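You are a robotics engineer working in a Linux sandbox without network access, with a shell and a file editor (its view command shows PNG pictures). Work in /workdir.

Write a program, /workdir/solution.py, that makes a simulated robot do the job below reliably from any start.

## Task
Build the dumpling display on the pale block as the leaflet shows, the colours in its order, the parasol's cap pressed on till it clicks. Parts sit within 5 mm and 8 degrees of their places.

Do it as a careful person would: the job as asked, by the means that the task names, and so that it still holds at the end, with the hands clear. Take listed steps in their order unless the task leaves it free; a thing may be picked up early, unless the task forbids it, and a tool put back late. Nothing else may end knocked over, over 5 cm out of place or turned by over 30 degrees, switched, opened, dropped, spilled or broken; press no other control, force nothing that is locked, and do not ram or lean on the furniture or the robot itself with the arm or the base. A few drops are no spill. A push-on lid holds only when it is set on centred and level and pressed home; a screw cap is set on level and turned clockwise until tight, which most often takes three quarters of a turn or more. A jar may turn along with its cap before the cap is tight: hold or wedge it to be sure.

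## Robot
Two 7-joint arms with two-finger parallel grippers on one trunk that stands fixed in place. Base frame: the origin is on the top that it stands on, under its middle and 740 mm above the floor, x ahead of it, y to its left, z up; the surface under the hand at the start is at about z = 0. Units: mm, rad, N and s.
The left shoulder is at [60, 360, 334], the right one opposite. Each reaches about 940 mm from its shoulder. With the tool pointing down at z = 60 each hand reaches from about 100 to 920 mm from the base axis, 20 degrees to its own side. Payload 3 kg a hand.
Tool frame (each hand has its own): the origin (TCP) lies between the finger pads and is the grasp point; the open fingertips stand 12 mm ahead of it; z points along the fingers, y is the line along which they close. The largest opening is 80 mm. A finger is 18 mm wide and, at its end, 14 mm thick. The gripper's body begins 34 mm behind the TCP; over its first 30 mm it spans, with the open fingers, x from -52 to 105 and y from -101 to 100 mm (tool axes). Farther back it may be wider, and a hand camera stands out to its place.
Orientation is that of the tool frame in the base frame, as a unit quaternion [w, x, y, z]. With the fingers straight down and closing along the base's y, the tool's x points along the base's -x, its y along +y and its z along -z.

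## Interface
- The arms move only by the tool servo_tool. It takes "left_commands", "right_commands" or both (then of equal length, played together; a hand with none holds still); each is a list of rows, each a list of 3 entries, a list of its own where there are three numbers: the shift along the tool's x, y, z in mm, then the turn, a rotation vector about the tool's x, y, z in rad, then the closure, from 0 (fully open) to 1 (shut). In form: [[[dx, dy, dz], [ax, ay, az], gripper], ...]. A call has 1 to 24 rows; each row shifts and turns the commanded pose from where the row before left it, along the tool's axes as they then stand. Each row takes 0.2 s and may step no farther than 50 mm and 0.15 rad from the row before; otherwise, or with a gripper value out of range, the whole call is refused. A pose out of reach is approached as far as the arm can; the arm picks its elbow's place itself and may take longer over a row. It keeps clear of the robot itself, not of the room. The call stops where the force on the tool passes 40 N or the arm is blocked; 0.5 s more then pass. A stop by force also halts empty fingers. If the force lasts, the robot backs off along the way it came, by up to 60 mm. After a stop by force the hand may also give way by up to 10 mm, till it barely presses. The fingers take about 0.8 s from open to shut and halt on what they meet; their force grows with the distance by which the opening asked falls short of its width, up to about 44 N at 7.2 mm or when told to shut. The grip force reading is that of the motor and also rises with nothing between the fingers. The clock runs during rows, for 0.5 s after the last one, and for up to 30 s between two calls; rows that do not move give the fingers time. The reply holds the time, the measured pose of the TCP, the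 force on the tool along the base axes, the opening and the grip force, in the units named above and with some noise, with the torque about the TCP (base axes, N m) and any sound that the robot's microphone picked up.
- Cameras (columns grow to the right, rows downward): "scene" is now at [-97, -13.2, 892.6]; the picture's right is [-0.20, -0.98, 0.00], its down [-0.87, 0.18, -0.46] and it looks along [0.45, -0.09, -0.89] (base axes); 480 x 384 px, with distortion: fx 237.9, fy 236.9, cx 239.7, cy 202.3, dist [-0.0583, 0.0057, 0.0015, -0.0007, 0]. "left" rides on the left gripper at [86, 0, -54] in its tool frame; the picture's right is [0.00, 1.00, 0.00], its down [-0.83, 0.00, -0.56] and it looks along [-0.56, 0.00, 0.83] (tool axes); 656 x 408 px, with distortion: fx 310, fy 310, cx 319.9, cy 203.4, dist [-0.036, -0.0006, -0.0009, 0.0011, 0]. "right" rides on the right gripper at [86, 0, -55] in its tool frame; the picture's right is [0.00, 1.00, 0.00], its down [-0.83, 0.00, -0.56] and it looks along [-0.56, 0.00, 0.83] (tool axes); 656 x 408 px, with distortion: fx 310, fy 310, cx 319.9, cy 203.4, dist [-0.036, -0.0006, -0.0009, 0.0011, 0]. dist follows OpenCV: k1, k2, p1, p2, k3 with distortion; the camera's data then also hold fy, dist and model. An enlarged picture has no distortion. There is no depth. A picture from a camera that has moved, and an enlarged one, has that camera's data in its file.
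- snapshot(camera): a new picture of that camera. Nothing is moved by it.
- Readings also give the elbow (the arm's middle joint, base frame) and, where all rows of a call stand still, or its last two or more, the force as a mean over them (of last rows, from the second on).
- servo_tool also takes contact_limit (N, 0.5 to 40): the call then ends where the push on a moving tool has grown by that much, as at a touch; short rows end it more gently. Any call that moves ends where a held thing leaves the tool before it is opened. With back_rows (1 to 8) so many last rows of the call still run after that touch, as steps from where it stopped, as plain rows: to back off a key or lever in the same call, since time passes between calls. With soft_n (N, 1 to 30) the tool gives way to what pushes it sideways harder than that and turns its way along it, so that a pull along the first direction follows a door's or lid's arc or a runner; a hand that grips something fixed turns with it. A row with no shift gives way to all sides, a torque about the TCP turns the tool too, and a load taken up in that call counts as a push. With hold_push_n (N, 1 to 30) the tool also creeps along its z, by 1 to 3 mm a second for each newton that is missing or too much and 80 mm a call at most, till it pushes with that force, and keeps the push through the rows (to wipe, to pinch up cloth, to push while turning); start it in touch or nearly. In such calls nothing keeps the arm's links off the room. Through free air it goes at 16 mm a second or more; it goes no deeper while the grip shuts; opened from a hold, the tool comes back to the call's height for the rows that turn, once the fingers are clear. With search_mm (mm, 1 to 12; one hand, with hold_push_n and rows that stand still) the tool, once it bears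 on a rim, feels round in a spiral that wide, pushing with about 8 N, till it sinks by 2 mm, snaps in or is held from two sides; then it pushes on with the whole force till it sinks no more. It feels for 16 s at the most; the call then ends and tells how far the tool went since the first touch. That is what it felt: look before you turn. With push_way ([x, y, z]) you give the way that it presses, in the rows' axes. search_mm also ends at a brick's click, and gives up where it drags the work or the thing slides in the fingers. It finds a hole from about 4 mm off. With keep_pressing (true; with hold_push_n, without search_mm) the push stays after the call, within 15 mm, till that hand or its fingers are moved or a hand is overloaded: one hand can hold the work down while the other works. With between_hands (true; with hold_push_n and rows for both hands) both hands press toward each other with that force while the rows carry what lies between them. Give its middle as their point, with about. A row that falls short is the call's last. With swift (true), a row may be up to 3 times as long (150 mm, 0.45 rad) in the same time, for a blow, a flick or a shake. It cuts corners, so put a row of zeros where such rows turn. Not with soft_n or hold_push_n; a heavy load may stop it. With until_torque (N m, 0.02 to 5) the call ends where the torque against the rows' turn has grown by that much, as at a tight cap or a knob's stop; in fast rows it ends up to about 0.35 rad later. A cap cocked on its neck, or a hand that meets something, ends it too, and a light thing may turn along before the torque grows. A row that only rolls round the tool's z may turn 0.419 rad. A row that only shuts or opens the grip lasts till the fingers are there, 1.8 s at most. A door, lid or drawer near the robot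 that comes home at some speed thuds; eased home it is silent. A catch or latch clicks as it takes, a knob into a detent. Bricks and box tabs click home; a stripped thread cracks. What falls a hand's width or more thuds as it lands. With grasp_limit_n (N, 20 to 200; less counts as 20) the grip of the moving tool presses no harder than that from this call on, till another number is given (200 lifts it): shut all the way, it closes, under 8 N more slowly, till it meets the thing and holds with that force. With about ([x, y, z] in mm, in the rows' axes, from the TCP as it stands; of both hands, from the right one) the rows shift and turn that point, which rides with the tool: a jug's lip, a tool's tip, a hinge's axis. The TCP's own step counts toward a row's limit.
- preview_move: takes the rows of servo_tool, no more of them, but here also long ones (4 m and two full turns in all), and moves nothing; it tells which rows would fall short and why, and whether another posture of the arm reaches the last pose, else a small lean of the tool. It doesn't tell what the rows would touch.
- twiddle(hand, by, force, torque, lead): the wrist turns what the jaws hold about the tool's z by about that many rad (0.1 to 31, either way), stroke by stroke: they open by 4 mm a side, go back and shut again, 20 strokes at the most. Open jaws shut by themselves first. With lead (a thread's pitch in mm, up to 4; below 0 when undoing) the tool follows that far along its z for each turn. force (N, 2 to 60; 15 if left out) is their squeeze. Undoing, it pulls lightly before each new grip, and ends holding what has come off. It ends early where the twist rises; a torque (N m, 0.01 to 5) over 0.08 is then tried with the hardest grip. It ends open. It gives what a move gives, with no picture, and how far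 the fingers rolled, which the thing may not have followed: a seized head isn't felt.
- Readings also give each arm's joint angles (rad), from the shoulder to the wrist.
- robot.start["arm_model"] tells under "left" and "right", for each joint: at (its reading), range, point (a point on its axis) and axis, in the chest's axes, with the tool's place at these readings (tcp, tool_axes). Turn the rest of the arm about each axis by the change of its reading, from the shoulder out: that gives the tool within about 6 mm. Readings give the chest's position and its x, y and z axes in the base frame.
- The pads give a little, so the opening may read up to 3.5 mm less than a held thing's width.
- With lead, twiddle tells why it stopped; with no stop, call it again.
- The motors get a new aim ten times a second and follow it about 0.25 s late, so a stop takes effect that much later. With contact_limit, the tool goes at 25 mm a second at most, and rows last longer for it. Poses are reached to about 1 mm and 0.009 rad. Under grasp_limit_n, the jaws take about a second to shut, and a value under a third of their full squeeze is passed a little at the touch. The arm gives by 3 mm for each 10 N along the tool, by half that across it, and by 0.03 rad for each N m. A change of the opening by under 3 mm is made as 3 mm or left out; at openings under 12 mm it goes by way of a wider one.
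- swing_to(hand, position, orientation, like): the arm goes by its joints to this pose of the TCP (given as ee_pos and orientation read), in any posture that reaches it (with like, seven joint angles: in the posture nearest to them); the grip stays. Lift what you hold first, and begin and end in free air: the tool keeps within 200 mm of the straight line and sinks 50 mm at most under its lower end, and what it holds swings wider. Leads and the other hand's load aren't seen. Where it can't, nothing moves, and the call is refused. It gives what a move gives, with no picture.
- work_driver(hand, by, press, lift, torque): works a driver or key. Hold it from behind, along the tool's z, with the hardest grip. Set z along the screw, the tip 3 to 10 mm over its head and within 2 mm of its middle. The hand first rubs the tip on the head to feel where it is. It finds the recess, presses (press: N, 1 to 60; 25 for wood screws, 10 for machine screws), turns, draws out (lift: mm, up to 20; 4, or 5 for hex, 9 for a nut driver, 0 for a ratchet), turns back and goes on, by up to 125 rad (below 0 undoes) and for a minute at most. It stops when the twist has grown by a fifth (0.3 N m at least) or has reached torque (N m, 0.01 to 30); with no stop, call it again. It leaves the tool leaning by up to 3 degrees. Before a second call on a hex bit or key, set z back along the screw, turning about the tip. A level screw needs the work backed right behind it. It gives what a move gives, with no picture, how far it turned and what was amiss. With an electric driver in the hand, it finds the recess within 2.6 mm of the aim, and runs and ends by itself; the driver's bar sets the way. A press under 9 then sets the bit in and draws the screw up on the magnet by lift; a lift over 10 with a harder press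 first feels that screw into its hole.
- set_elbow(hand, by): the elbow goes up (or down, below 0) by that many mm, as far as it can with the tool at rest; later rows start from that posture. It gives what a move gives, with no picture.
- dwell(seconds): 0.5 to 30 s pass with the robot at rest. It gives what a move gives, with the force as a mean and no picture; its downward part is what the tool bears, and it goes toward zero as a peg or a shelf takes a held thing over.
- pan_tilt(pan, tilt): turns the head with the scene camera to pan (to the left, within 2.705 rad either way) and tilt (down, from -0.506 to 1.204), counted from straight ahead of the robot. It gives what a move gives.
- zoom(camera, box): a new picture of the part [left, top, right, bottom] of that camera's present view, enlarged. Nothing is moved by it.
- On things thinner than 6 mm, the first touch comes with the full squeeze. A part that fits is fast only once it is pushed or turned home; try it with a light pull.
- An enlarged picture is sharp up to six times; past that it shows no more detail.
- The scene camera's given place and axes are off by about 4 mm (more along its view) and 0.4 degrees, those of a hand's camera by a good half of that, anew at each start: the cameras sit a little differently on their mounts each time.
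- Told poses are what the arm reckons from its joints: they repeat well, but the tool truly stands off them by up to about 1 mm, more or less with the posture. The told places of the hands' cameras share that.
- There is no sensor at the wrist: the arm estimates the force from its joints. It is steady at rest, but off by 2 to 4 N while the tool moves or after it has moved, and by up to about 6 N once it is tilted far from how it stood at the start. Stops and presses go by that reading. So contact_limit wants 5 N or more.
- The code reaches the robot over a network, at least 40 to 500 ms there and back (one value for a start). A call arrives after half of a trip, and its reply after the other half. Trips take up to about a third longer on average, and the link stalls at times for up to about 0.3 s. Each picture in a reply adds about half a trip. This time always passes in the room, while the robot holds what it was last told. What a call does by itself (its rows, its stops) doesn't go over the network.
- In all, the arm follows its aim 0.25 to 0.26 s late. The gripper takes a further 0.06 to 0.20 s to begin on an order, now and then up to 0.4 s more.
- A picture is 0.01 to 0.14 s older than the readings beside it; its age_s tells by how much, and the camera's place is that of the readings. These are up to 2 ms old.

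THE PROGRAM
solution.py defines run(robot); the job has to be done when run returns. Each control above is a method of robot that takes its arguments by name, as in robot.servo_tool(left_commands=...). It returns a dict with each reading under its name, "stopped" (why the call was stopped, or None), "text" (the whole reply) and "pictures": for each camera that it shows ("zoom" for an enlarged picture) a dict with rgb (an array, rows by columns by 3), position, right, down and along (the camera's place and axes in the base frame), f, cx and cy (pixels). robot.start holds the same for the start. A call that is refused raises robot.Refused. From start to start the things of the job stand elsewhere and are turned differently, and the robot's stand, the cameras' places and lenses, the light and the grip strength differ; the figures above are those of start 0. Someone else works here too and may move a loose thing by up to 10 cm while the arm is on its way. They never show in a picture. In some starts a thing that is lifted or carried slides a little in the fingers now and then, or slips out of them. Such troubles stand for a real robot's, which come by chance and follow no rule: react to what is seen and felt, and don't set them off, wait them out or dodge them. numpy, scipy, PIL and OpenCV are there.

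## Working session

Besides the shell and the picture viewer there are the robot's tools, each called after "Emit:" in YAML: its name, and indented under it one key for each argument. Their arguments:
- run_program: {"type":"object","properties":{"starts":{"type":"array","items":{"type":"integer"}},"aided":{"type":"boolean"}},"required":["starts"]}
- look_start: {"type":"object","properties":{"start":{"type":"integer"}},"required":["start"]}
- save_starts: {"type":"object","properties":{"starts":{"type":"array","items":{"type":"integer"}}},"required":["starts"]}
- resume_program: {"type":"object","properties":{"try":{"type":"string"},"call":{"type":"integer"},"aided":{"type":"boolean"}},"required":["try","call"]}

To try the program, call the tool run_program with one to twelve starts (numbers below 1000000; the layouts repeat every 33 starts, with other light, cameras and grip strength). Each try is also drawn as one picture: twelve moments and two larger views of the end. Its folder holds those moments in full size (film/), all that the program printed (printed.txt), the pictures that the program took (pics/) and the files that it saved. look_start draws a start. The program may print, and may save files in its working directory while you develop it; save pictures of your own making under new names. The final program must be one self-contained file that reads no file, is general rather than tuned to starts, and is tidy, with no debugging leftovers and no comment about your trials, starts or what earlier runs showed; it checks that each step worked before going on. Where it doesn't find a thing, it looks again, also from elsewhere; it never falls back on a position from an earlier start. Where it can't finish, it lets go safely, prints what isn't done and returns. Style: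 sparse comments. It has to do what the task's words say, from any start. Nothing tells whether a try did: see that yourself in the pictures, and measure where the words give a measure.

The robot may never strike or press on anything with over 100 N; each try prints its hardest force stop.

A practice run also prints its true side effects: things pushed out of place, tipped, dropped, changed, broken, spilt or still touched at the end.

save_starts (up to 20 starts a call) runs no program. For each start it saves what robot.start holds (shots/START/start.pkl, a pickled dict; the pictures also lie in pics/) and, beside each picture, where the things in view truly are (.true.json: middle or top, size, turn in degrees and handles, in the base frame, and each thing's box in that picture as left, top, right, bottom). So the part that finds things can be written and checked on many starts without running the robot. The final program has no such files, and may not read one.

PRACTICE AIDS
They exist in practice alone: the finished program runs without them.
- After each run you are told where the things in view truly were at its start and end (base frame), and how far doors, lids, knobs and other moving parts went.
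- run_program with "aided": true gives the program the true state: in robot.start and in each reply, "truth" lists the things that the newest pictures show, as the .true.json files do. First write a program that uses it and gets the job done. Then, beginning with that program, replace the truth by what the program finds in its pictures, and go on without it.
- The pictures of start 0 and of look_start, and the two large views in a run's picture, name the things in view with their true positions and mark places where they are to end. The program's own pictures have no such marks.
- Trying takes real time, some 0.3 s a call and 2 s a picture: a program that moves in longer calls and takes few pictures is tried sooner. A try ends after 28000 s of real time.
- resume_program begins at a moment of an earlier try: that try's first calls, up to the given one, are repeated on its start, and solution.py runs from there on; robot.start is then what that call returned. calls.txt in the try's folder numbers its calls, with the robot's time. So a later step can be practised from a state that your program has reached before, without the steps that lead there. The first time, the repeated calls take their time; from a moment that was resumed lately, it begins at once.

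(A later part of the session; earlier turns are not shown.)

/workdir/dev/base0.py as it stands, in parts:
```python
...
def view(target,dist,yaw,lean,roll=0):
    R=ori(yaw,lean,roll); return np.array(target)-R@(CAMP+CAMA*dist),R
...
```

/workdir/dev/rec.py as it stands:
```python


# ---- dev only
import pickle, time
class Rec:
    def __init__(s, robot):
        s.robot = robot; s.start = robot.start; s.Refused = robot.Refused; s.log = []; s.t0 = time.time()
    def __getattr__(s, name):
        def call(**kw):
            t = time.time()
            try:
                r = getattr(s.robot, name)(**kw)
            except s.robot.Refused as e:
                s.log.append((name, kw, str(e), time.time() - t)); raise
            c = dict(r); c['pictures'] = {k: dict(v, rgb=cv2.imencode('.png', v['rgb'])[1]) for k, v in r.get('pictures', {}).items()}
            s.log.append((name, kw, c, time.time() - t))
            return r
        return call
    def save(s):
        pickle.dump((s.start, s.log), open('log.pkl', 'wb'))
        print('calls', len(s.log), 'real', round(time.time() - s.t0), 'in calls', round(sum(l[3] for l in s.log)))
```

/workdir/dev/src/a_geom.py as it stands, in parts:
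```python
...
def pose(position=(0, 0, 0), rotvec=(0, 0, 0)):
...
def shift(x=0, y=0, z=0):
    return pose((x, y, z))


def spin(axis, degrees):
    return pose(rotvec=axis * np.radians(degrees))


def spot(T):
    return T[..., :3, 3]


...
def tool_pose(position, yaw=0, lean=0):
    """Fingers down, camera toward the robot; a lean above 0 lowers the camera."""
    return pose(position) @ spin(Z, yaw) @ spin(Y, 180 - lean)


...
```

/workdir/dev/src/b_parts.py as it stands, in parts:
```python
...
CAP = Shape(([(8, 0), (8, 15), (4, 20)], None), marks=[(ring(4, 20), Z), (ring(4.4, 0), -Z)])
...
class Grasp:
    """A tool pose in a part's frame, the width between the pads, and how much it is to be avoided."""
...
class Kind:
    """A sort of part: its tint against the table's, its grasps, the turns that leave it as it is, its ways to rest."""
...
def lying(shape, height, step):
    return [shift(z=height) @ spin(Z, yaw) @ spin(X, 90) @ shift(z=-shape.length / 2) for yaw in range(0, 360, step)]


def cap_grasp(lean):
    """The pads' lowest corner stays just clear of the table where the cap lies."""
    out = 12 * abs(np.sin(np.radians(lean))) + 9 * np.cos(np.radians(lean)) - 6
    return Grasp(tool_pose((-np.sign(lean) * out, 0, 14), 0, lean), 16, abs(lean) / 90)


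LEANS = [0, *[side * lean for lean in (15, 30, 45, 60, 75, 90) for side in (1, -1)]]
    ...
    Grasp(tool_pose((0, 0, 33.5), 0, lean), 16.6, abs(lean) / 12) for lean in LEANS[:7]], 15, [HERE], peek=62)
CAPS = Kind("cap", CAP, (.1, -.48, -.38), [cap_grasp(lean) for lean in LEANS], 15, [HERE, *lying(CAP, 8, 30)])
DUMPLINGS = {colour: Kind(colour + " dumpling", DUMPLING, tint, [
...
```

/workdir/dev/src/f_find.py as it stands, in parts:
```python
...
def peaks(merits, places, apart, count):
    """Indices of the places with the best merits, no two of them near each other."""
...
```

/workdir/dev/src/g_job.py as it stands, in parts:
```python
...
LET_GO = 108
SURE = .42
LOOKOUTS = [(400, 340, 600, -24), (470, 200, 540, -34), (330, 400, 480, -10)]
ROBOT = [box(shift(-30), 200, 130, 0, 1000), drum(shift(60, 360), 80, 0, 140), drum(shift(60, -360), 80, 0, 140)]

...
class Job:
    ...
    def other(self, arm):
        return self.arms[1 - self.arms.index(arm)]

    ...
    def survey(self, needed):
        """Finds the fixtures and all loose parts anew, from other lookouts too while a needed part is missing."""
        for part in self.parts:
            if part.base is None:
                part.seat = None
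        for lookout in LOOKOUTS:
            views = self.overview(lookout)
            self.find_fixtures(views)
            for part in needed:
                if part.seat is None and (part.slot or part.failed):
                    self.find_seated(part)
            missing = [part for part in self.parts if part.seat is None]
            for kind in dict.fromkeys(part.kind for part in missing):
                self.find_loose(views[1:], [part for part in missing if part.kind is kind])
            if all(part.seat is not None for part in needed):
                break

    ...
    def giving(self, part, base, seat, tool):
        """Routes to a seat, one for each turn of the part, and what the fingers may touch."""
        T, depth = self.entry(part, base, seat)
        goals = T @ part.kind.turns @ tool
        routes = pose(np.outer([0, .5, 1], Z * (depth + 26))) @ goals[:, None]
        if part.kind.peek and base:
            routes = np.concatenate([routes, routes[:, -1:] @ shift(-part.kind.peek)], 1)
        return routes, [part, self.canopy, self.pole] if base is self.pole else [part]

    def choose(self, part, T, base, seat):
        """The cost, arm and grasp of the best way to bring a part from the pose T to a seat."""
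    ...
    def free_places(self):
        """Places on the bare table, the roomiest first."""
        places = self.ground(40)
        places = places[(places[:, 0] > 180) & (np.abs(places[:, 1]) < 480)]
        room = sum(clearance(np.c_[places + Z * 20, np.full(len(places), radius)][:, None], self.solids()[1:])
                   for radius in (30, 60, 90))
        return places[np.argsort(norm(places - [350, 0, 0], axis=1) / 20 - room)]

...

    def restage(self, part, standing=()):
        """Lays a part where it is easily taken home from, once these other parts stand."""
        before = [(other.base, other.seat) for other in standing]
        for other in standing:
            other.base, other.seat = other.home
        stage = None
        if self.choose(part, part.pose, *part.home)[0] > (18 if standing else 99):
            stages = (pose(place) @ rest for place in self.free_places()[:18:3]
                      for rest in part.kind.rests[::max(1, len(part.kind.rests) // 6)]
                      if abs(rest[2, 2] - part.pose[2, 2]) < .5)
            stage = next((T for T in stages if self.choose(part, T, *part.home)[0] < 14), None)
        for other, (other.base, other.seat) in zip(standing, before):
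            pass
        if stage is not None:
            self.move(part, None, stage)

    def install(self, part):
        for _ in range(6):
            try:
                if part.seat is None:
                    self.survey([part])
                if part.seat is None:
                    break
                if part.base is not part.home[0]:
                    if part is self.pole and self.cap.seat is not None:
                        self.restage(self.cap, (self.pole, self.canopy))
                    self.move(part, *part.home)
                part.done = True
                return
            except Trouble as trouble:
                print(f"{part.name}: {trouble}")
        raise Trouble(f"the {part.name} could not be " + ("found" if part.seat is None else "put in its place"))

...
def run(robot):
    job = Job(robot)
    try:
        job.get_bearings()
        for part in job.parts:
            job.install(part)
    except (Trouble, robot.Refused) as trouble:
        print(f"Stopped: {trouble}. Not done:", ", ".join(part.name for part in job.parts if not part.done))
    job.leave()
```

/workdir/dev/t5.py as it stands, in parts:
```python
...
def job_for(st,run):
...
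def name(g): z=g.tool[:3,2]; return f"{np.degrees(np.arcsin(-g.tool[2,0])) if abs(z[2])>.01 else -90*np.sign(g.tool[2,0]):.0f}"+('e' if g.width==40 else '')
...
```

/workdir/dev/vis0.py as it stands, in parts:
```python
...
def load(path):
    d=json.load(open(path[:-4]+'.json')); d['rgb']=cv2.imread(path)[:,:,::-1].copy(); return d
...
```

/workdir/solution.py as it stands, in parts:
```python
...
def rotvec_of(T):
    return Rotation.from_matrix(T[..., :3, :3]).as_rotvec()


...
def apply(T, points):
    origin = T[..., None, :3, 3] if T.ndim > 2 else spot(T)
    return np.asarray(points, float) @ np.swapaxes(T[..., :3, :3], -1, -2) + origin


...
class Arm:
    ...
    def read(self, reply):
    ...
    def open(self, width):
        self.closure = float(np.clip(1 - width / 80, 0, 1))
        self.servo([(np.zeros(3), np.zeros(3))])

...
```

```bash
cd /workdir; python3 - <<'EOF'
from dev.ed import *
rep(B,'''CAPS = Kind("cap", CAP, (.1, -.48, -.38), [cap_grasp(lean) for lean in LEANS], 15, [HERE, *lying(CAP, 8, 30)])''',
'''CAPS = Kind("cap", CAP, (.1, -.48, -.38), [cap_grasp(lean) for lean in LEANS] + [
    Grasp(tool_pose((-7, 0, 10), 0, 90) @ spin(Z, roll), 20, 3) for roll in (90, -90)], 15, [HERE, *lying(CAP, 8, 30)])''')
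rep(G,'''        return routes, [part, self.canopy, self.pole] if base is self.pole else [part]
''','''        return routes, [part]
''')
sub(G,'    def restage(','    def install(','''    @contextlib.contextmanager
    def supposing(self, parts):
        """For planning: as if these parts were at home."""
        before = [(part.base, part.seat) for part in parts]
        for part in parts:
            part.base, part.seat = part.home
        yield
        for part, place in zip(parts, before):
            part.base, part.seat = place

    def restage(self, part, limit):
        """Lays a part elsewhere if, when its turn comes, it would be harder than limit to bring it home."""
        earlier = [other for other in self.parts[:self.parts.index(part)] if not other.done]
        with self.supposing(earlier):
            if self.choose(part, part.pose, *part.home)[0] < limit:
                return
        if self.choose(part, part.pose, part.base, part.seat)[0] > 2 * limit:
            return
        rests = [rest for rest in part.kind.rests if abs(rest[2, 2] - part.pose[2, 2]) < .5]
        places = self.free_places()
        for place in places[peaks(np.arange(len(places), 0, -1), places, 90, 5)]:
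            stages = [pose(place) @ rest for rest in rests[::1 + len(rests) // 13]]
            with self.supposing(earlier):
                costs = [self.choose(part, stage, *part.home)[0] for stage in stages]
            for i in np.argsort(costs)[:4]:
                if costs[i] < EASY and self.choose(part, part.pose, None, stages[i])[0] < 2 * limit:
                    return self.move(part, None, stages[i])

''')
rep(G,'''                    if part is self.pole and self.cap.seat is not None:
                        self.restage(self.cap, (self.pole, self.canopy))
''','''                    if part.base is None:
                        self.restage(part, 2 * EASY)
''')
rep(G,'''        for part in job.parts:
            job.install(part)
''','''        for _, parts in itertools.groupby(job.parts, lambda part: part.shape):
            job.look_ahead()
            for part in parts:
                job.install(part)
''')
rep(G,'''    def install(self, part):
''','''    def look_ahead(self):
        """Moves canopy and cap while there is still room to get at them."""
        for part in self.canopy, self.cap:
            if part.base is None and part.seat is not None:
                try:
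                    self.restage(part, EASY)
                except Trouble as trouble:
                    print(f"{part.name}: {trouble}")

    def install(self, part):
''')
rep(G,'SURE = .42\n','SURE = .42\nEASY = 14\n')
EOF
cat > /tmp/c2.py <<'EOF'
import sys; sys.path.insert(0,'/workdir')
from dev.t5 import *
for st in [0,1,2,4,5,8,10,11,14,17,20,26,28,30]:
  for flip in (0,1):
    j=job_for(st,14 if st<3 else 15); t0=time.time()
    if flip: j.cap.seat=j.cap.seat@shift(z=10)@spin(Y,180)@shift(z=-10)
    print(st,flip,spot(j.cap.pose)[:2].round(),end=' ')
    def move(part,base,seat):
        c,a,g=j.choose(part,part.pose,base,seat); print(f'[{stage} {part.name} {a.side[0]} {name(g)} w{g.width} {c:.0f} ->',spot(seat)[:2].round(),seat[:2,2].round(1),end='] ')
        part.seat=seat
    j.move=move
    for sh,parts in itertools.groupby(j.parts,lambda p:p.shape):
        parts=list(parts); stage=parts[0].name
        j.look_ahead()
        for p in parts:
            if p in (j.cap,j.canopy):
                c,a,g=j.choose(p,p.pose,*p.home); print(p.name,f"{a.side[0].upper() if a else '-'}{name(g) if g else ''}:{c:.0f}",end=' ')
            p.base,p.seat=p.home; p.done=True
    print(round(time.time()-t0),'s',flush=True)
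EOF
timeout 560 python3 - < /tmp/c2.py
```

```text
0 0 [ 540. -326.] canopy L30:6 cap R60:6 10 s
0 1 [ 530. -344.] [stick cap r 90 w16 11 -> [185. -29.] [0.5 0.9]] canopy L30:6 cap R60:2 18 s
1 0 [ 581. -205.] [canopy cap r 90 w20 9 -> [185. -29.] [0.5 0.9]] canopy L15:5 cap R60:2 24 s
1 1 [ 599. -215.] [canopy cap r 90 w20 10 -> [185. -29.] [0.5 0.9]] canopy L15:5 cap R60:2 24 s
2 0 [ 370. -536.] canopy L0:3 cap R-75:4 9 s
2 1 [ 360. -519.] canopy L0:3 cap R-75:7 12 s
4 0 [ 245. -376.] canopy L0:3 cap L-90:14 12 s
4 1 [ 235. -359.] canopy L0:3 cap L-90:12 13 s
5 0 [ 385. -142.] [stick cap l 75 w16 4 -> [559. 295.] [-0.9  0.5]] canopy R-15:3 cap L60:2 15 s
5 1 [ 405. -142.] [stick cap l -90 w16 6 -> [559. 295.] [-0.9  0.5]] canopy R-15:3 cap L60:2 16 s
8 0 [ 339. -342.] [stick cap r -90 w16 17 -> [181. -25.] [0.9 0.5]] canopy R-15:4 cap R60:2 16 s
8 1 [ 356. -352.] [stick cap r -75 w16 6 -> [181. -25.] [0.9 0.5]] canopy R-15:4 cap R60:2 18 s
10 0 [ 631. -378.] [stick cap r 90 w20 8 -> [181.  25.] [ 0.9 -0.5]] canopy L0:3 cap L60:2 19 s
10 1 [ 649. -388.] [stick cap r 90 w20 8 -> [181.  25.] [ 0.9 -0.5]] canopy L0:3 cap L60:2 19 s
11 0 [ 375. -320.] canopy R-30:4 cap R75:5 10 s
11 1 [ 355. -320.] canopy R-30:4 cap R-75:10 13 s
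14 0 [ 476. -225.] [stick cap r -90 w16 4 -> [185. -29.] [0.5 0.9]] canopy L15:8 cap R45:2 17 s
14 1 [ 459. -235.] [stick cap l 90 w16 6 -> [185. -29.] [0.5 0.9]] canopy L15:8 cap R45:2 18 s
17 0 [ 405. -129.] [stick cap l 90 w20 7 -> [ 475. -291.] [-0.5 -0.9]] canopy R-15:4 cap R60:2 12 s
17 1 [ 395. -111.] [stick cap l 90 w16 6 -> [ 475. -291.] [-0.5 -0.9]] canopy R-15:4 cap R60:2 14 s
20 0 [ 272. -130.] canopy L0:3 cap R-75:4 8 s
20 1 [ 252. -130.] [stick cap l 75 w16 4 -> [181.  25.] [ 0.9 -0.5]] canopy L0:3 cap L60:3 17 s
26 0 [ 180. -345.] [stick cap r 90 w20 14 -> [181.  25.] [ 0.9 -0.5]] canopy R-15:4 cap L60:2 17 s
26 1 [ 180. -365.] [stick cap r 90 w20 14 -> [181.  25.] [ 0.9 -0.5]] canopy R-15:4 cap L60:2 17 s
28 0 [ 468. -121.] [stick cap r 60 w16 5 -> [185.  11.] [0.5 0.9]] canopy R-15:3 cap L60:2 17 s
28 1 [ 458. -104.] [stick cap r 90 w20 7 -> [185.  11.] [0.5 0.9]] canopy R-15:3 cap L60:2 19 s
30 0 [ 212. -276.] [stick cap l 90 w20 9 -> [185.  69.] [ 0.5 -0.9]] canopy R-15:4 cap L45:2 18 s
30 1 [ 222. -294.] [stick cap l 90 w20 10 -> [185.  69.] [ 0.5 -0.9]] canopy R-15:4 cap L45:2 15 s
```

```bash
cd /workdir; cat > dev/tail.py <<'EOF'

RESUME = None
np.set_printoptions(precision=1, suppress=True, linewidth=200)
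def six(T): return np.r_[spot(T), np.degrees(rotvec_of(T))]
_run = run
def run(robot):
    r = Rec(robot); out = open('trace.txt', 'w'); states = {}; fits = []
    base0 = 0
    if RESUME:
        folder, base0 = RESUME
        s0 = pickle.load(open(f'/workdir/runs/{folder}/log.pkl', 'rb'))[0]
        r.start = dict(s0, **{k: v for k, v in robot.start.items() if k != 'pictures'})
    def now():
        for l in r.log[::-1]:
            if isinstance(l[2], dict) and 't' in l[2]: return l[2]['t']
        return 0
    def say(*a): print(len(r.log) + base0, f'{now():.0f}s', *a, file=out, flush=True)
    def wrap(cls, name, before=None, after=None):
        f = getattr(cls, name)
        def g(*a, **k):
            c = before(*a, **k) if before else None
            try: v = f(*a, **k)
            except Trouble as e:
                say('  !!', name, e); raise
            if after: after(c, v, *a, **k)
            return v
        setattr(cls, name, g)
    def fit_after(c, v, j, view, thing, *a, **k):
        fits.append((len(r.log) + base0, thing.name, c, v[0], v[1]))
        if not quiet: say('   fit', thing.name, f'{v[1]:.2f}', 'd', spot(v[0]) - spot(c), np.degrees(rotvec_of(v[0] @ inv(c))))
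    quiet = []
    wrap(Job, 'fit', lambda j, v, t, *a, **k: t.pose, fit_after)
    wrap(Job, 'find_loose', lambda *a: quiet.append(1), lambda c, v, j, vs, ps: (quiet.clear(), [say('  found', p.name, None if p.seat is None else (spot(p.pose), p.pose[:3, 2])) for p in ps]))
    wrap(Job, 'find_fixtures', None, lambda c, v, j, vs: say(' fixtures', *[f'{t.name} {None if t.seat is None else six(t.pose)[[0, 1, 5]]}' for t in j.fixtures], j.walls))
    def held_after(c, v, j, view):
        a = view.arm; fits.append((len(r.log) + base0, a.held.name, view.tool @ c, view.tool @ a.in_hand, -1))
        say('   held', 'd', spot(a.in_hand) - spot(c), np.degrees(rotvec_of(a.in_hand @ inv(c))))
    wrap(Job, 'refit_held', lambda j, v: v.arm.in_hand, held_after)
    def save_state(j, *a):
        T = j.fixtures + j.parts
        states[len(r.log) + base0] = dict(things=[(None if t.base is None else T.index(t.base), t.seat, getattr(t, 'done', 0)) for t in T],
            arms=[(a.mount, a.table_tint, a.parked, a.closure) for a in j.arms], walls=j.walls, room=j.room)
    wrap(Job, 'install', lambda j, p: (save_state(j), say('INSTALL', j.parts.index(p), p.name)))
    wrap(Job, 'look_ahead', save_state)
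    wrap(Job, 'take', lambda j, a, p, g: say(' take', p.name, a.side, six(g.tool), 'at', spot(p.pose)), lambda c, v, j, a, p, g: say(' took w', a.width, 'inhand', six(a.in_hand)))
    wrap(Job, 'give', lambda j, a, b, s: say(' give', a.held.name, b and b.name))
    wrap(Job, 'survey', lambda j, n: say('SURVEY', len(n)))
    wrap(Job, 'get_bearings', None, lambda c, v, j: say('mounts', *[a.mount * [1, 1, 1, 57, 57, 57] for a in j.arms], 'block', six(j.block.pose)))
    wrap(Arm, 'settle', None, lambda c, v, a, g, p, w: say('   settled', apply(a.pose, p) - apply(g, p)))
    def slide_after(c, v, a, *g, **k):
        if 'contact_limit' in k or v: say('   slide', k.get('contact_limit'), 'STOP' if v else '', 'off', spot(a.pose) - spot(g[-1]), 'F', r.log[-1][2][a.side + '_contact_force'], 'w', a.width, a.sounds)
    wrap(Arm, 'slide', None, slide_after)
    wrap(Arm, 'swing')
    if RESUME:
        def get_bearings(j):
            s = pickle.load(open(f'/workdir/runs/{folder}/states.pkl', 'rb'))[0][base0]; T = j.fixtures + j.parts
            for t, (b, seat, done) in zip(T, s['things']): t.base, t.seat, t.done = None if b is None else T[b], seat, done
            for a, x in zip(j.arms, s['arms']): a.mount, a.table_tint, a.parked, a.closure = x
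            j.walls, j.room = s['walls'], s['room']
        Job.get_bearings = get_bearings
    try: _run(r)
    finally:
        for k, l in enumerate(r.log):
            if isinstance(l[2], dict) and 'heard' in l[2]: print('heard', k + 1 + base0, l[2]['heard'])
        r.save(); pickle.dump((states, fits), open('states.pkl', 'wb')); print('robot time', round(now()))
EOF
cat > dev/build.sh <<'EOF'
#!/bin/bash
# build.sh [final | FOLDER CALL]
cd /workdir
if [ "$1" = final ]; then python3 -c "
import glob
open('solution.py','w').write('\n\n'.join(open(f).read().strip('\n')+'\n' for f in sorted(glob.glob('dev/src/[a-z]_*.py'))))"; exit; fi
cat dev/src/[a-z]_*.py dev/rec.py dev/tail.py > solution.py
if [ -n "$1" ]; then sed -i "s/^RESUME = None/RESUME = ('$1', $2)/" solution.py; fi
python3 -m py_compile solution.py
EOF
chmod +x dev/build.sh; dev/build.sh; python3 -m pyflakes solution.py 2>&1 | head
```

```text
python3.13: No module named pyflakes
```

Emit:
run_program:
  starts: [4]

```text
start 4: the program ran to its end; ended at 1267 s after 735 calls; force stops 0; side effects: none; picture: runs/016_start4/film.png
truly, at the start (base frame, mm): bamboo stick middle [406.0, -268.0, 85.0], turned -89.0 degrees; bamboo stick middle [406.0, -313.0, 85.0], turned -89.0 degrees; bamboo stick middle [407.0, -358.0, 85.0], turned -89.0 degrees; bamboo stick middle [408.0, -403.0, 85.0], turned -89.0 degrees; green dumpling middle [324.0, 276.0, 18.0], turned -67.0 degrees; white dumpling middle [414.0, 381.0, 18.0], turned -67.0 degrees; pink dumpling middle [218.0, 367.0, 18.0], turned -67.0 degrees; brown dumpling middle [381.0, 300.0, 18.0], turned -67.0 degrees; yellow dumpling middle [276.0, 391.0, 18.0], turned -67.0 degrees; green dumpling middle [333.0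, 415.0, 18.0], turned -67.0 degrees; green dumpling middle [242.0, 310.0, 18.0], turned -67.0 degrees; white dumpling middle [357.0, 358.0, 18.0], turned -67.0 degrees; pink dumpling middle [438.0, 324.0, 18.0], turned -67.0 degrees; brown dumpling middle [266.0, 253.0, 18.0], turned -67.0 degrees; yellow dumpling middle [390.0, 439.0, 18.0], turned -67.0 degrees; green dumpling middle [300.0, 334.0, 18.0], turned -67.0 degrees
truly, at the end (base frame, mm): bamboo stick middle [363.0, 93.0, 85.0], turned -90.0 degrees; bamboo stick middle [357.0, -72.0, 85.0], turned -90.0 degrees; green dumpling middle [363.0, 93.0, 81.0], turned -82.0 degrees; white dumpling middle [356.0, -18.0, 108.0], turned -167.0 degrees; pink dumpling middle [365.0, 94.0, 135.0], turned -52.0 degrees; brown dumpling middle [360.0, 39.0, 81.0], turned -83.0 degrees; yellow dumpling middle [360.0, 39.0, 108.0], turned -112.0 degrees; green dumpling middle [191.0, 23.0, 14.0], turned -172.0 degrees; green dumpling middle [360.0, 38.0, 135.0], turned -127.0 degrees; white dumpling middle [364.0, 93.0, 108.0], turned -67.0 degrees; pink dumpling middle [355.0, -18.0, 135.0], turned -156.0 degrees; brown dumpling middle [357.0, -72.0, 81.0], turned -126.0 degrees; yellow dumpling middle [356.0, -72.0, 108.0], turned -99.0 degrees; green dumpling middle [357.0, -18.0, 81.0], turned -32.0 degrees; blue sign middle [471.0, -287.0, 63.0], turned -89.0 degrees; parasol pole middle [472.0, -379.0, 102.0], turned -89.0 degrees
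cap: the left arm may not go there (it found no way there; nothing moved)
green dumpling: the right arm may not go there (it found no way there; nothing moved)
green dumpling: the left arm may not go there (it found no way there; nothing moved)
white dumpling: the left arm may not go there (it found no way there; nothing moved)
yellow dumpling: the left arm may not go there (it found no way there; nothing moved)
yellow dumpling: the left arm may not go there (it found no way there; nothing moved)
yellow dumpling: this is no yellow dumpling
pink dumpling: this is no pink dumpling
green dumpling: the right arm may not go there (it found no way there; nothing moved)
green dumpling: the right arm may not go there (it found no way there; nothing moved)
green dumpling: the left arm may not go there (it found no way there; nothing moved)
green dumpling: the left arm may not go there (it found no way there; nothing moved)
pink dumpling: this is no pink dumpling
pink dumpling: this is no pink dumpling
pink dumpling: this is no pink dumpling
green dumpling: the left arm may not go there (it found no way there; nothing moved)
green dumpling: the left arm may not go there (it found no way there; nothing moved)
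green dumpling: the left arm may not go there (it found no way there; nothing moved)
green dumpling: the left arm may not go there (it found no way there; nothing moved)
green dumpling: the left arm may not go there (it found no way there; nothing moved)
green dumpling: the left arm may not go there (it found no way there; nothing moved)
Stopped: the green dumpling could not be found. Not done: green dumpling, sign, pole, canopy, cap
calls 735 real 2250 in calls 1768
robot time 1267
```

View /workdir/runs/016_start4/film.png

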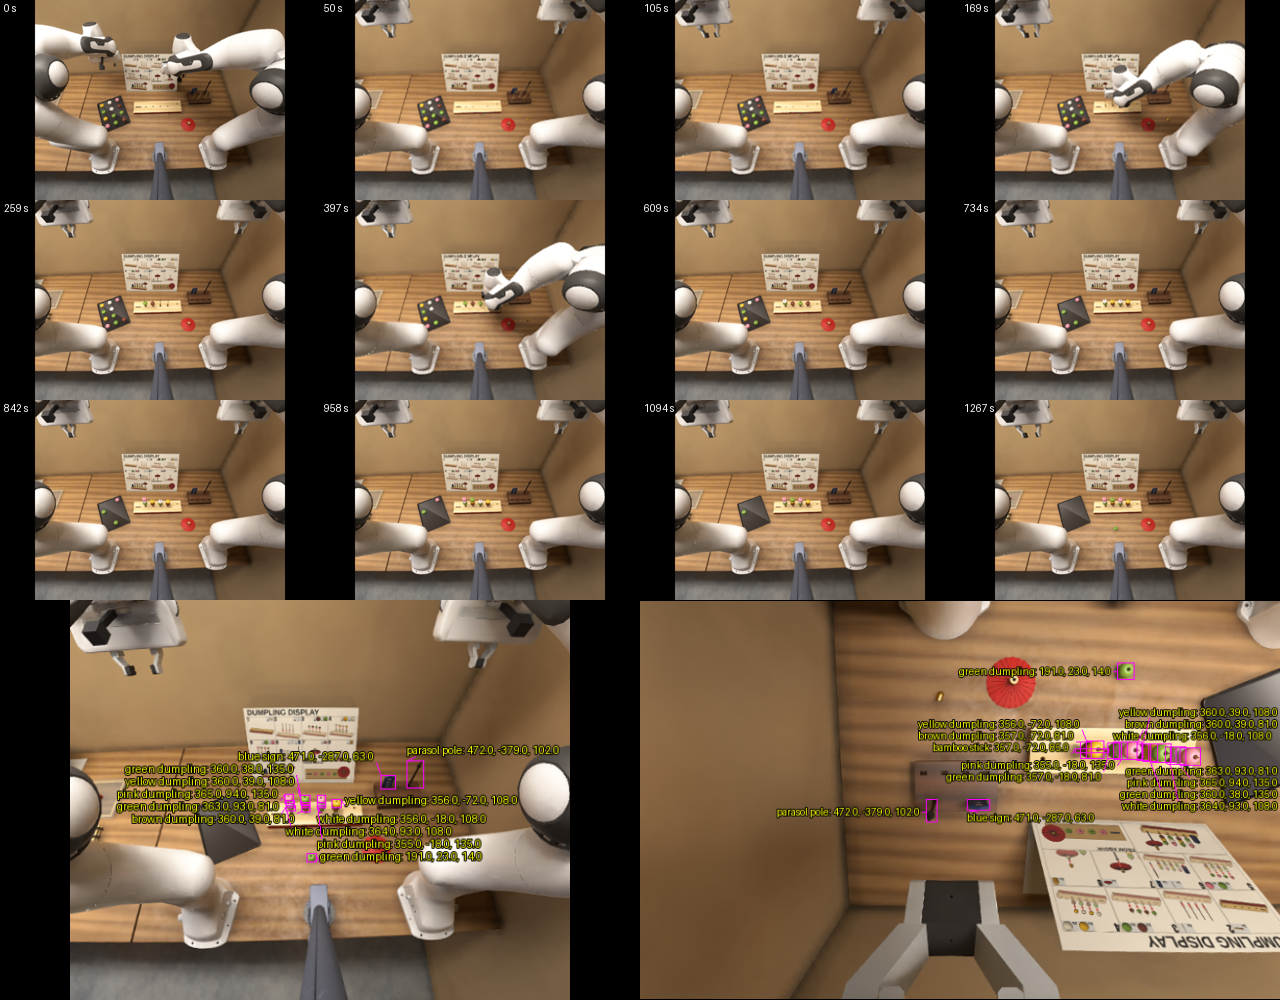

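```bash
cd /workdir; wc -l runs/016_start4/trace.txt; head -130 runs/016_start4/trace.txt | cut -c1-190
```

```text
526 runs/016_start4/trace.txt
9 11s  fixtures block [357.    6.1 -90.4] leaflet [626.1  47.   -2.4] tray [325.9 347.6 -67.6] rack [ 437.8 -333.9  -87.4] (np.float64(746.0997386110436), np.int64(596))
24 42s SURVEY 14
30 50s  fixtures block [359.2   3.9 -90.1] leaflet [626.5  46.9  -2.3] tray [326.6 346.9 -67.5] rack [ 437.4 -331.5  -87.6] (np.float64(746.0997386110436), np.int64(596))
34 50s   found green dumpling (array([323.1, 279.3,   3.9]), array([0., 0., 1.]))
34 50s   found green dumpling (array([241. , 309.1,   4. ]), array([0., 0., 1.]))
34 50s   found green dumpling (array([298.2, 332.9,   4. ]), array([0., 0., 1.]))
34 50s   found green dumpling (array([331.5, 414.1,   4. ]), array([0., 0., 1.]))
36 50s   found brown dumpling (array([379.2, 299.6,   4. ]), array([0., 0., 1.]))
36 50s   found brown dumpling (array([264.8, 251.8,   4. ]), array([0., 0., 1.]))
38 50s   found white dumpling (array([356.8, 360.8,   3.9]), array([0., 0., 1.]))
38 50s   found white dumpling (array([414.4, 384.4,   3.9]), array([0., 0., 1.]))
40 50s   found yellow dumpling (array([274.2, 390.2,   4. ]), array([0., 0., 1.]))
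40 50s   found yellow dumpling (array([388.6, 437.9,   4. ]), array([0., 0., 1.]))
43 50s   found pink dumpling (array([436.5, 323.4,   4. ]), array([0., 0., 1.]))
43 50s   found pink dumpling (array([217. , 366.2,   4. ]), array([0., 0., 1.]))
44 50s   found canopy (array([ 215.6, -215.1,    0.1]), array([0., 0., 1.]))
45 50s   found cap (array([ 254. , -370.5,    8. ]), array([-0.9,  0.3,  0. ]))
45 50s mounts [-0.9 -0.7  6.7 -0.2 -0.2  0.1] [-0.3 -0.2  0.7 -0.1  0.  -0.1] block [359.2   3.9   0.2  -0.   -0.  -90.1]
45 50s  take cap left [ -7.    0.   10.  -69.3  69.3 -69.3] at [ 254.  -370.5    8. ]
48 102s   !! swing the left arm may not go there (it found no way there; nothing moved)
48 102s   !! take the left arm may not go there (it found no way there; nothing moved)
48 102s INSTALL 0 stick
49 106s  take stick right [   0.     0.   134.  -127.3  127.3    0. ] at [ 404.7 -265.3   10. ]
52 110s    fit rack 0.54 d [ 1.5 -0.6 -0.3] [ 0.   0.  -1.7]
52 110s    fit stick 0.86 d [-0.  -2.4 -0. ] [ 0.2 -0.8 -0. ]
53 113s    slide 9  off [-0.2  0.5 -0.4] F [-0.6, -0.8, 0.2] w 24.1 []
55 116s  took w 3.2 inhand [   0.3   -0.7  133.7  127.1 -127.4   -0.3]
55 116s  give stick block
57 118s    held d [ 0.1  0.4 -0.6] [-0.2  0.1  0. ]
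57 118s    fit block 0.86 d [-1.1  1.6  0. ] [ 0.   0.  -0.1]
61 123s    settled [-0.3  0.1  0.9]
62 126s    slide 8  off [0.4 0.4 3.1] F [-1.2, -0.1, 5.4] w 3.2 []
65 128s    fit stick 0.85 d [0.3 0.3 0.1] [ 0.2  1.8 -0.1]
65 128s INSTALL 1 stick
65 128s  take stick right [   0.     0.   134.  -127.3  127.3    0. ] at [ 408.7 -310.     9.7]
67 131s    fit rack 0.52 d [-0.  -3.1 -0.1] [ 0.  0. -0.]
67 131s    fit stick 0.83 d [-0.2  0.4 -0. ] [ 0.2 -0.8 -0.1]
68 135s    slide 9  off [ 0.1 -0.1 -0.1] F [-0.6, -0.6, -1.1] w 24.4 []
70 137s  took w 3.2 inhand [  -0.7    0.7  133.9 -127.5  127.1   -0.6]
70 137s  give stick block
72 139s    held d [-0.1 -1.1 -0.4] [ 0.1  0.  -0. ]
72 139s    fit block 0.86 d [ 0.2  0.2 -0.1] [0. 0. 0.]
76 144s    settled [-0.4 -1.   0.6]
77 147s    slide 8 STOP off [0.3 0.3 2.9] F [-0.8, -0.8, 0.2] w 3.2 []
80 149s    fit stick 0.72 d [ 0.  -0.3 -0. ] [0.2 0.1 0. ]
80 149s INSTALL 2 stick
80 149s  take stick right [   0.     0.   134.  -127.3  127.3    0. ] at [ 409.2 -358.     9.6]
82 152s    fit rack 0.58 d [-0.1  0.9 -0.1] [0. 0. 0.]
82 152s    fit stick 0.75 d [-0.  -0.6 -0. ] [ 0.1 -0.8  0. ]
83 156s    slide 9  off [-0.2  0.1 -0.1] F [-0.4, 0.0, -1.4] w 24.4 []
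85 158s  took w 3.2 inhand [  -0.5    0.1  133.9 -127.1  127.2   -0.4]
85 158s  give stick block
87 160s    held d [-0.3 -0.5 -0.4] [-0.1 -0.1  0.1]
87 160s    fit block 0.83 d [0.3 0.1 0.1] [ 0.  0. -0.]
91 165s    settled [0.2 0.1 0.2]
92 169s    slide 8 STOP off [1.  0.1 2.8] F [-0.7, -0.4, 0.2] w 3.2 []
95 171s    fit stick 0.77 d [ 0.1 -0.1 -0. ] [0.3 0.2 0.1]
95 171s INSTALL 3 stick
95 171s  take stick right [   0.     0.   134.  -127.3  127.3    0. ] at [ 409.5 -402.1    9.5]
97 174s    fit rack 0.59 d [ 0.4  0.4 -0. ] [ 0.  0. -0.]
97 174s    fit stick 0.80 d [-0.2 -0.8 -0. ] [ 0.2 -0.9  0.1]
98 178s    slide 9  off [ 0.  -0.8  0.8] F [-1.2, 1.3, -0.9] w 24.4 []
100 181s  took w 3.2 inhand [  -0.4    0.9  134.8 -126.8  127.6   -0.3]
100 181s  give stick block
102 183s    held d [-0.1 -1.4 -0.7] [-0.  -0.1  0. ]
102 183s    fit block 0.82 d [ 0.  -0.4  0.1] [0.  0.  0.1]
105 187s    settled [ 0.1 -0.1 -0.1]
106 190s    slide 8  off [1.  0.5 2.6] F [-1.9, -0.3, 4.6] w 3.2 []
109 193s    fit stick 0.79 d [ 1.   0.5 -0. ] [ 0.2 -2.2  0. ]
109 193s INSTALL 4 green dumpling
109 193s  take green dumpling right [ -0.    0.   17.5   0.  180.    0. ] at [323.1 279.3   3.9]
113 202s    fit green dumpling 0.84 d [ 1.3 -4.5  0. ] [0. 0. 0.]
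114 206s    slide 9  off [-0.1 -0.6  0.1] F [-0.7, 1.2, 0.2] w 43.2 []
116 209s  took w 29.9 inhand [ -0.6  -0.   17.7  -0.1 180.   -0.3]
116 209s  give green dumpling stick
119 212s    held d [-0.4 -0.8  0.1] [-0.   0.5  0.1]
119 212s    fit stick 0.84 d [ 0.8 -1.4 -0.1] [0.3 0.  0.4]
120 214s    settled [-0.5  0.4 -0.4]
121 216s    slide 8  off [ 0.   0.2 -0.3] F [0.4, 0.6, -0.3] w 29.9 []
124 219s    fit green dumpling 0.85 d [ 1.2 -0.3 -0.5] [-0.8  0.8  0. ]
124 219s INSTALL 5 brown dumpling
125 224s  take brown dumpling left [   1.     0.    17.4   -0.  -165.    -0. ] at [379.2 299.6   4. ]
128 228s    fit brown dumpling 0.82 d [ 1.4 -0.5 -0.1] [0. 0. 0.]
129 231s    slide 9  off [0.1 0.4 0.6] F [-0.4, 2.8, 1.7] w 42.9 []
131 234s  took w 29.9 inhand [ -3.8  -0.3  17.3  -0.1 164.7  -0.4]
131 234s  give brown dumpling stick
134 239s    held d [-0.4 -0.2  0.1] [0.  0.6 0.1]
134 239s    fit stick 0.68 d [ 0.2 -1.1  0. ] [-0.2 -0.  -0.1]
135 240s    settled [-0.2 -0.6  0.3]
136 243s    slide 8  off [ 0.2  0.5 -0.5] F [2.1, 0.3, 2.4] w 29.9 []
139 245s    fit brown dumpling 0.81 d [ 0.4  0.3 -1.7] [ 0.4 -0.2 -0. ]
139 245s INSTALL 6 green dumpling
140 251s  take green dumpling right [ -0.   0.  21.   0. 180.   0.] at [241.  309.1   4. ]
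142 254s   !! swing the right arm may not go there (it found no way there; nothing moved)
142 254s   !! take the right arm may not go there (it found no way there; nothing moved)
142 254s SURVEY 1
148 259s  fixtures block [358.6   5.4 -90.2] leaflet [626.3  47.1  -2.3] tray [326.4 346.8 -67.4] rack [ 436.6 -334.9  -89.6] (np.float64(746.0997386110436), np.int64(596))
149 259s    fit green dumpling 0.12 d [-4.9 -4.7  0.3] [-0.  -0.1 -0. ]
150 259s    fit green dumpling 0.18 d [-4.9  3.6  0.2] [-0.1 -0.3 -0. ]
153 259s   found green dumpling (array([299.1, 336.9,   3.9]), array([0., 0., 1.]))
153 259s   found green dumpling (array([241.4, 309.1,   4. ]), array([0., 0., 1.]))
153 259s   found green dumpling (array([332. , 413.9,   4. ]), array([0., 0., 1.]))
154 259s   found brown dumpling (array([265.4, 251.8,   4. ]), array([0., 0., 1.]))
156 259s   found white dumpling (array([356.6, 360.7,   3.9]), array([0., 0., 1.]))
156 259s   found white dumpling (array([414.1, 384.3,   3.9]), array([0., 0., 1.]))
158 259s   found yellow dumpling (array([389.1, 437.8,   4. ]), array([0., 0., 1.]))
158 259s   found yellow dumpling (array([274.7, 390.2,   4. ]), array([0., 0., 1.]))
161 259s   found pink dumpling (array([217.4, 366.2,   4. ]), array([0., 0., 1.]))
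161 259s   found pink dumpling (array([437. , 323.5,   4. ]), array([0., 0., 1.]))
162 259s   found canopy (array([ 215.5, -215.1,    0.1]), array([0., 0., 1.]))
163 259s   found cap (array([ 253.9, -370.7,    8. ]), array([-0.9,  0.3,  0. ]))
163 259s  take green dumpling left [   1.9    0.    20.7   -0.  -165.    -0. ] at [299.1 336.9   3.9]
167 300s    fit green dumpling 0.86 d [-0.2 -3.8 -0.2] [0. 0. 0.]
168 304s    slide 9  off [-0.9  0.4  0.4] F [0.7, -0.5, 0.4] w 43.2 []
170 307s  took w 29.9 inhand [ -3.3  -0.9  21.1  -0.  164.9   0. ]
170 307s  give green dumpling stick
171 307s   !! swing the left arm may not go there (it found no way there; nothing moved)
171 307s   !! give the left arm may not go there (it found no way there; nothing moved)
171 307s  give green dumpling None
173 309s    held d [ 0.5  0.9 -0.6] [0.5 0.4 3.1]
174 310s    settled [ 0.1 -0.1  0.3]
175 312s    slide 8 STOP off [0.  0.2 3.5] F [1.4, 0.4, 2.2] w 29.9 []
177 314s SURVEY 1
183 321s  fixtures block [358.6   5.4 -90.2] leaflet [626.3  47.1  -2.3] tray [326.4 346.8 -67.5] rack [ 436.6 -335.1  -89.5] (np.float64(746.0997386110436), np.int64(596))
184 321s    fit green dumpling 0.14 d [-5.5 -4.8  0.3] [ 0.  -0.2 -0. ]
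185 321s    fit green dumpling 0.17 d [-5.7  5.8  0.5] [-0.2 -0.   0. ]
188 321s   found green dumpling (array([298.8, 341.2,   3.9]), array([0., 0., 1.]))
188 321s   found green dumpling (array([241.4, 308.8,   4. ]), array([0., 0., 1.]))
188 321s   found green dumpling (array([331.9, 413.7,   4. ]), array([0., 0., 1.]))
189 321s   found brown dumpling (array([265.2, 251.6,   4. ]), array([0., 0., 1.]))
```

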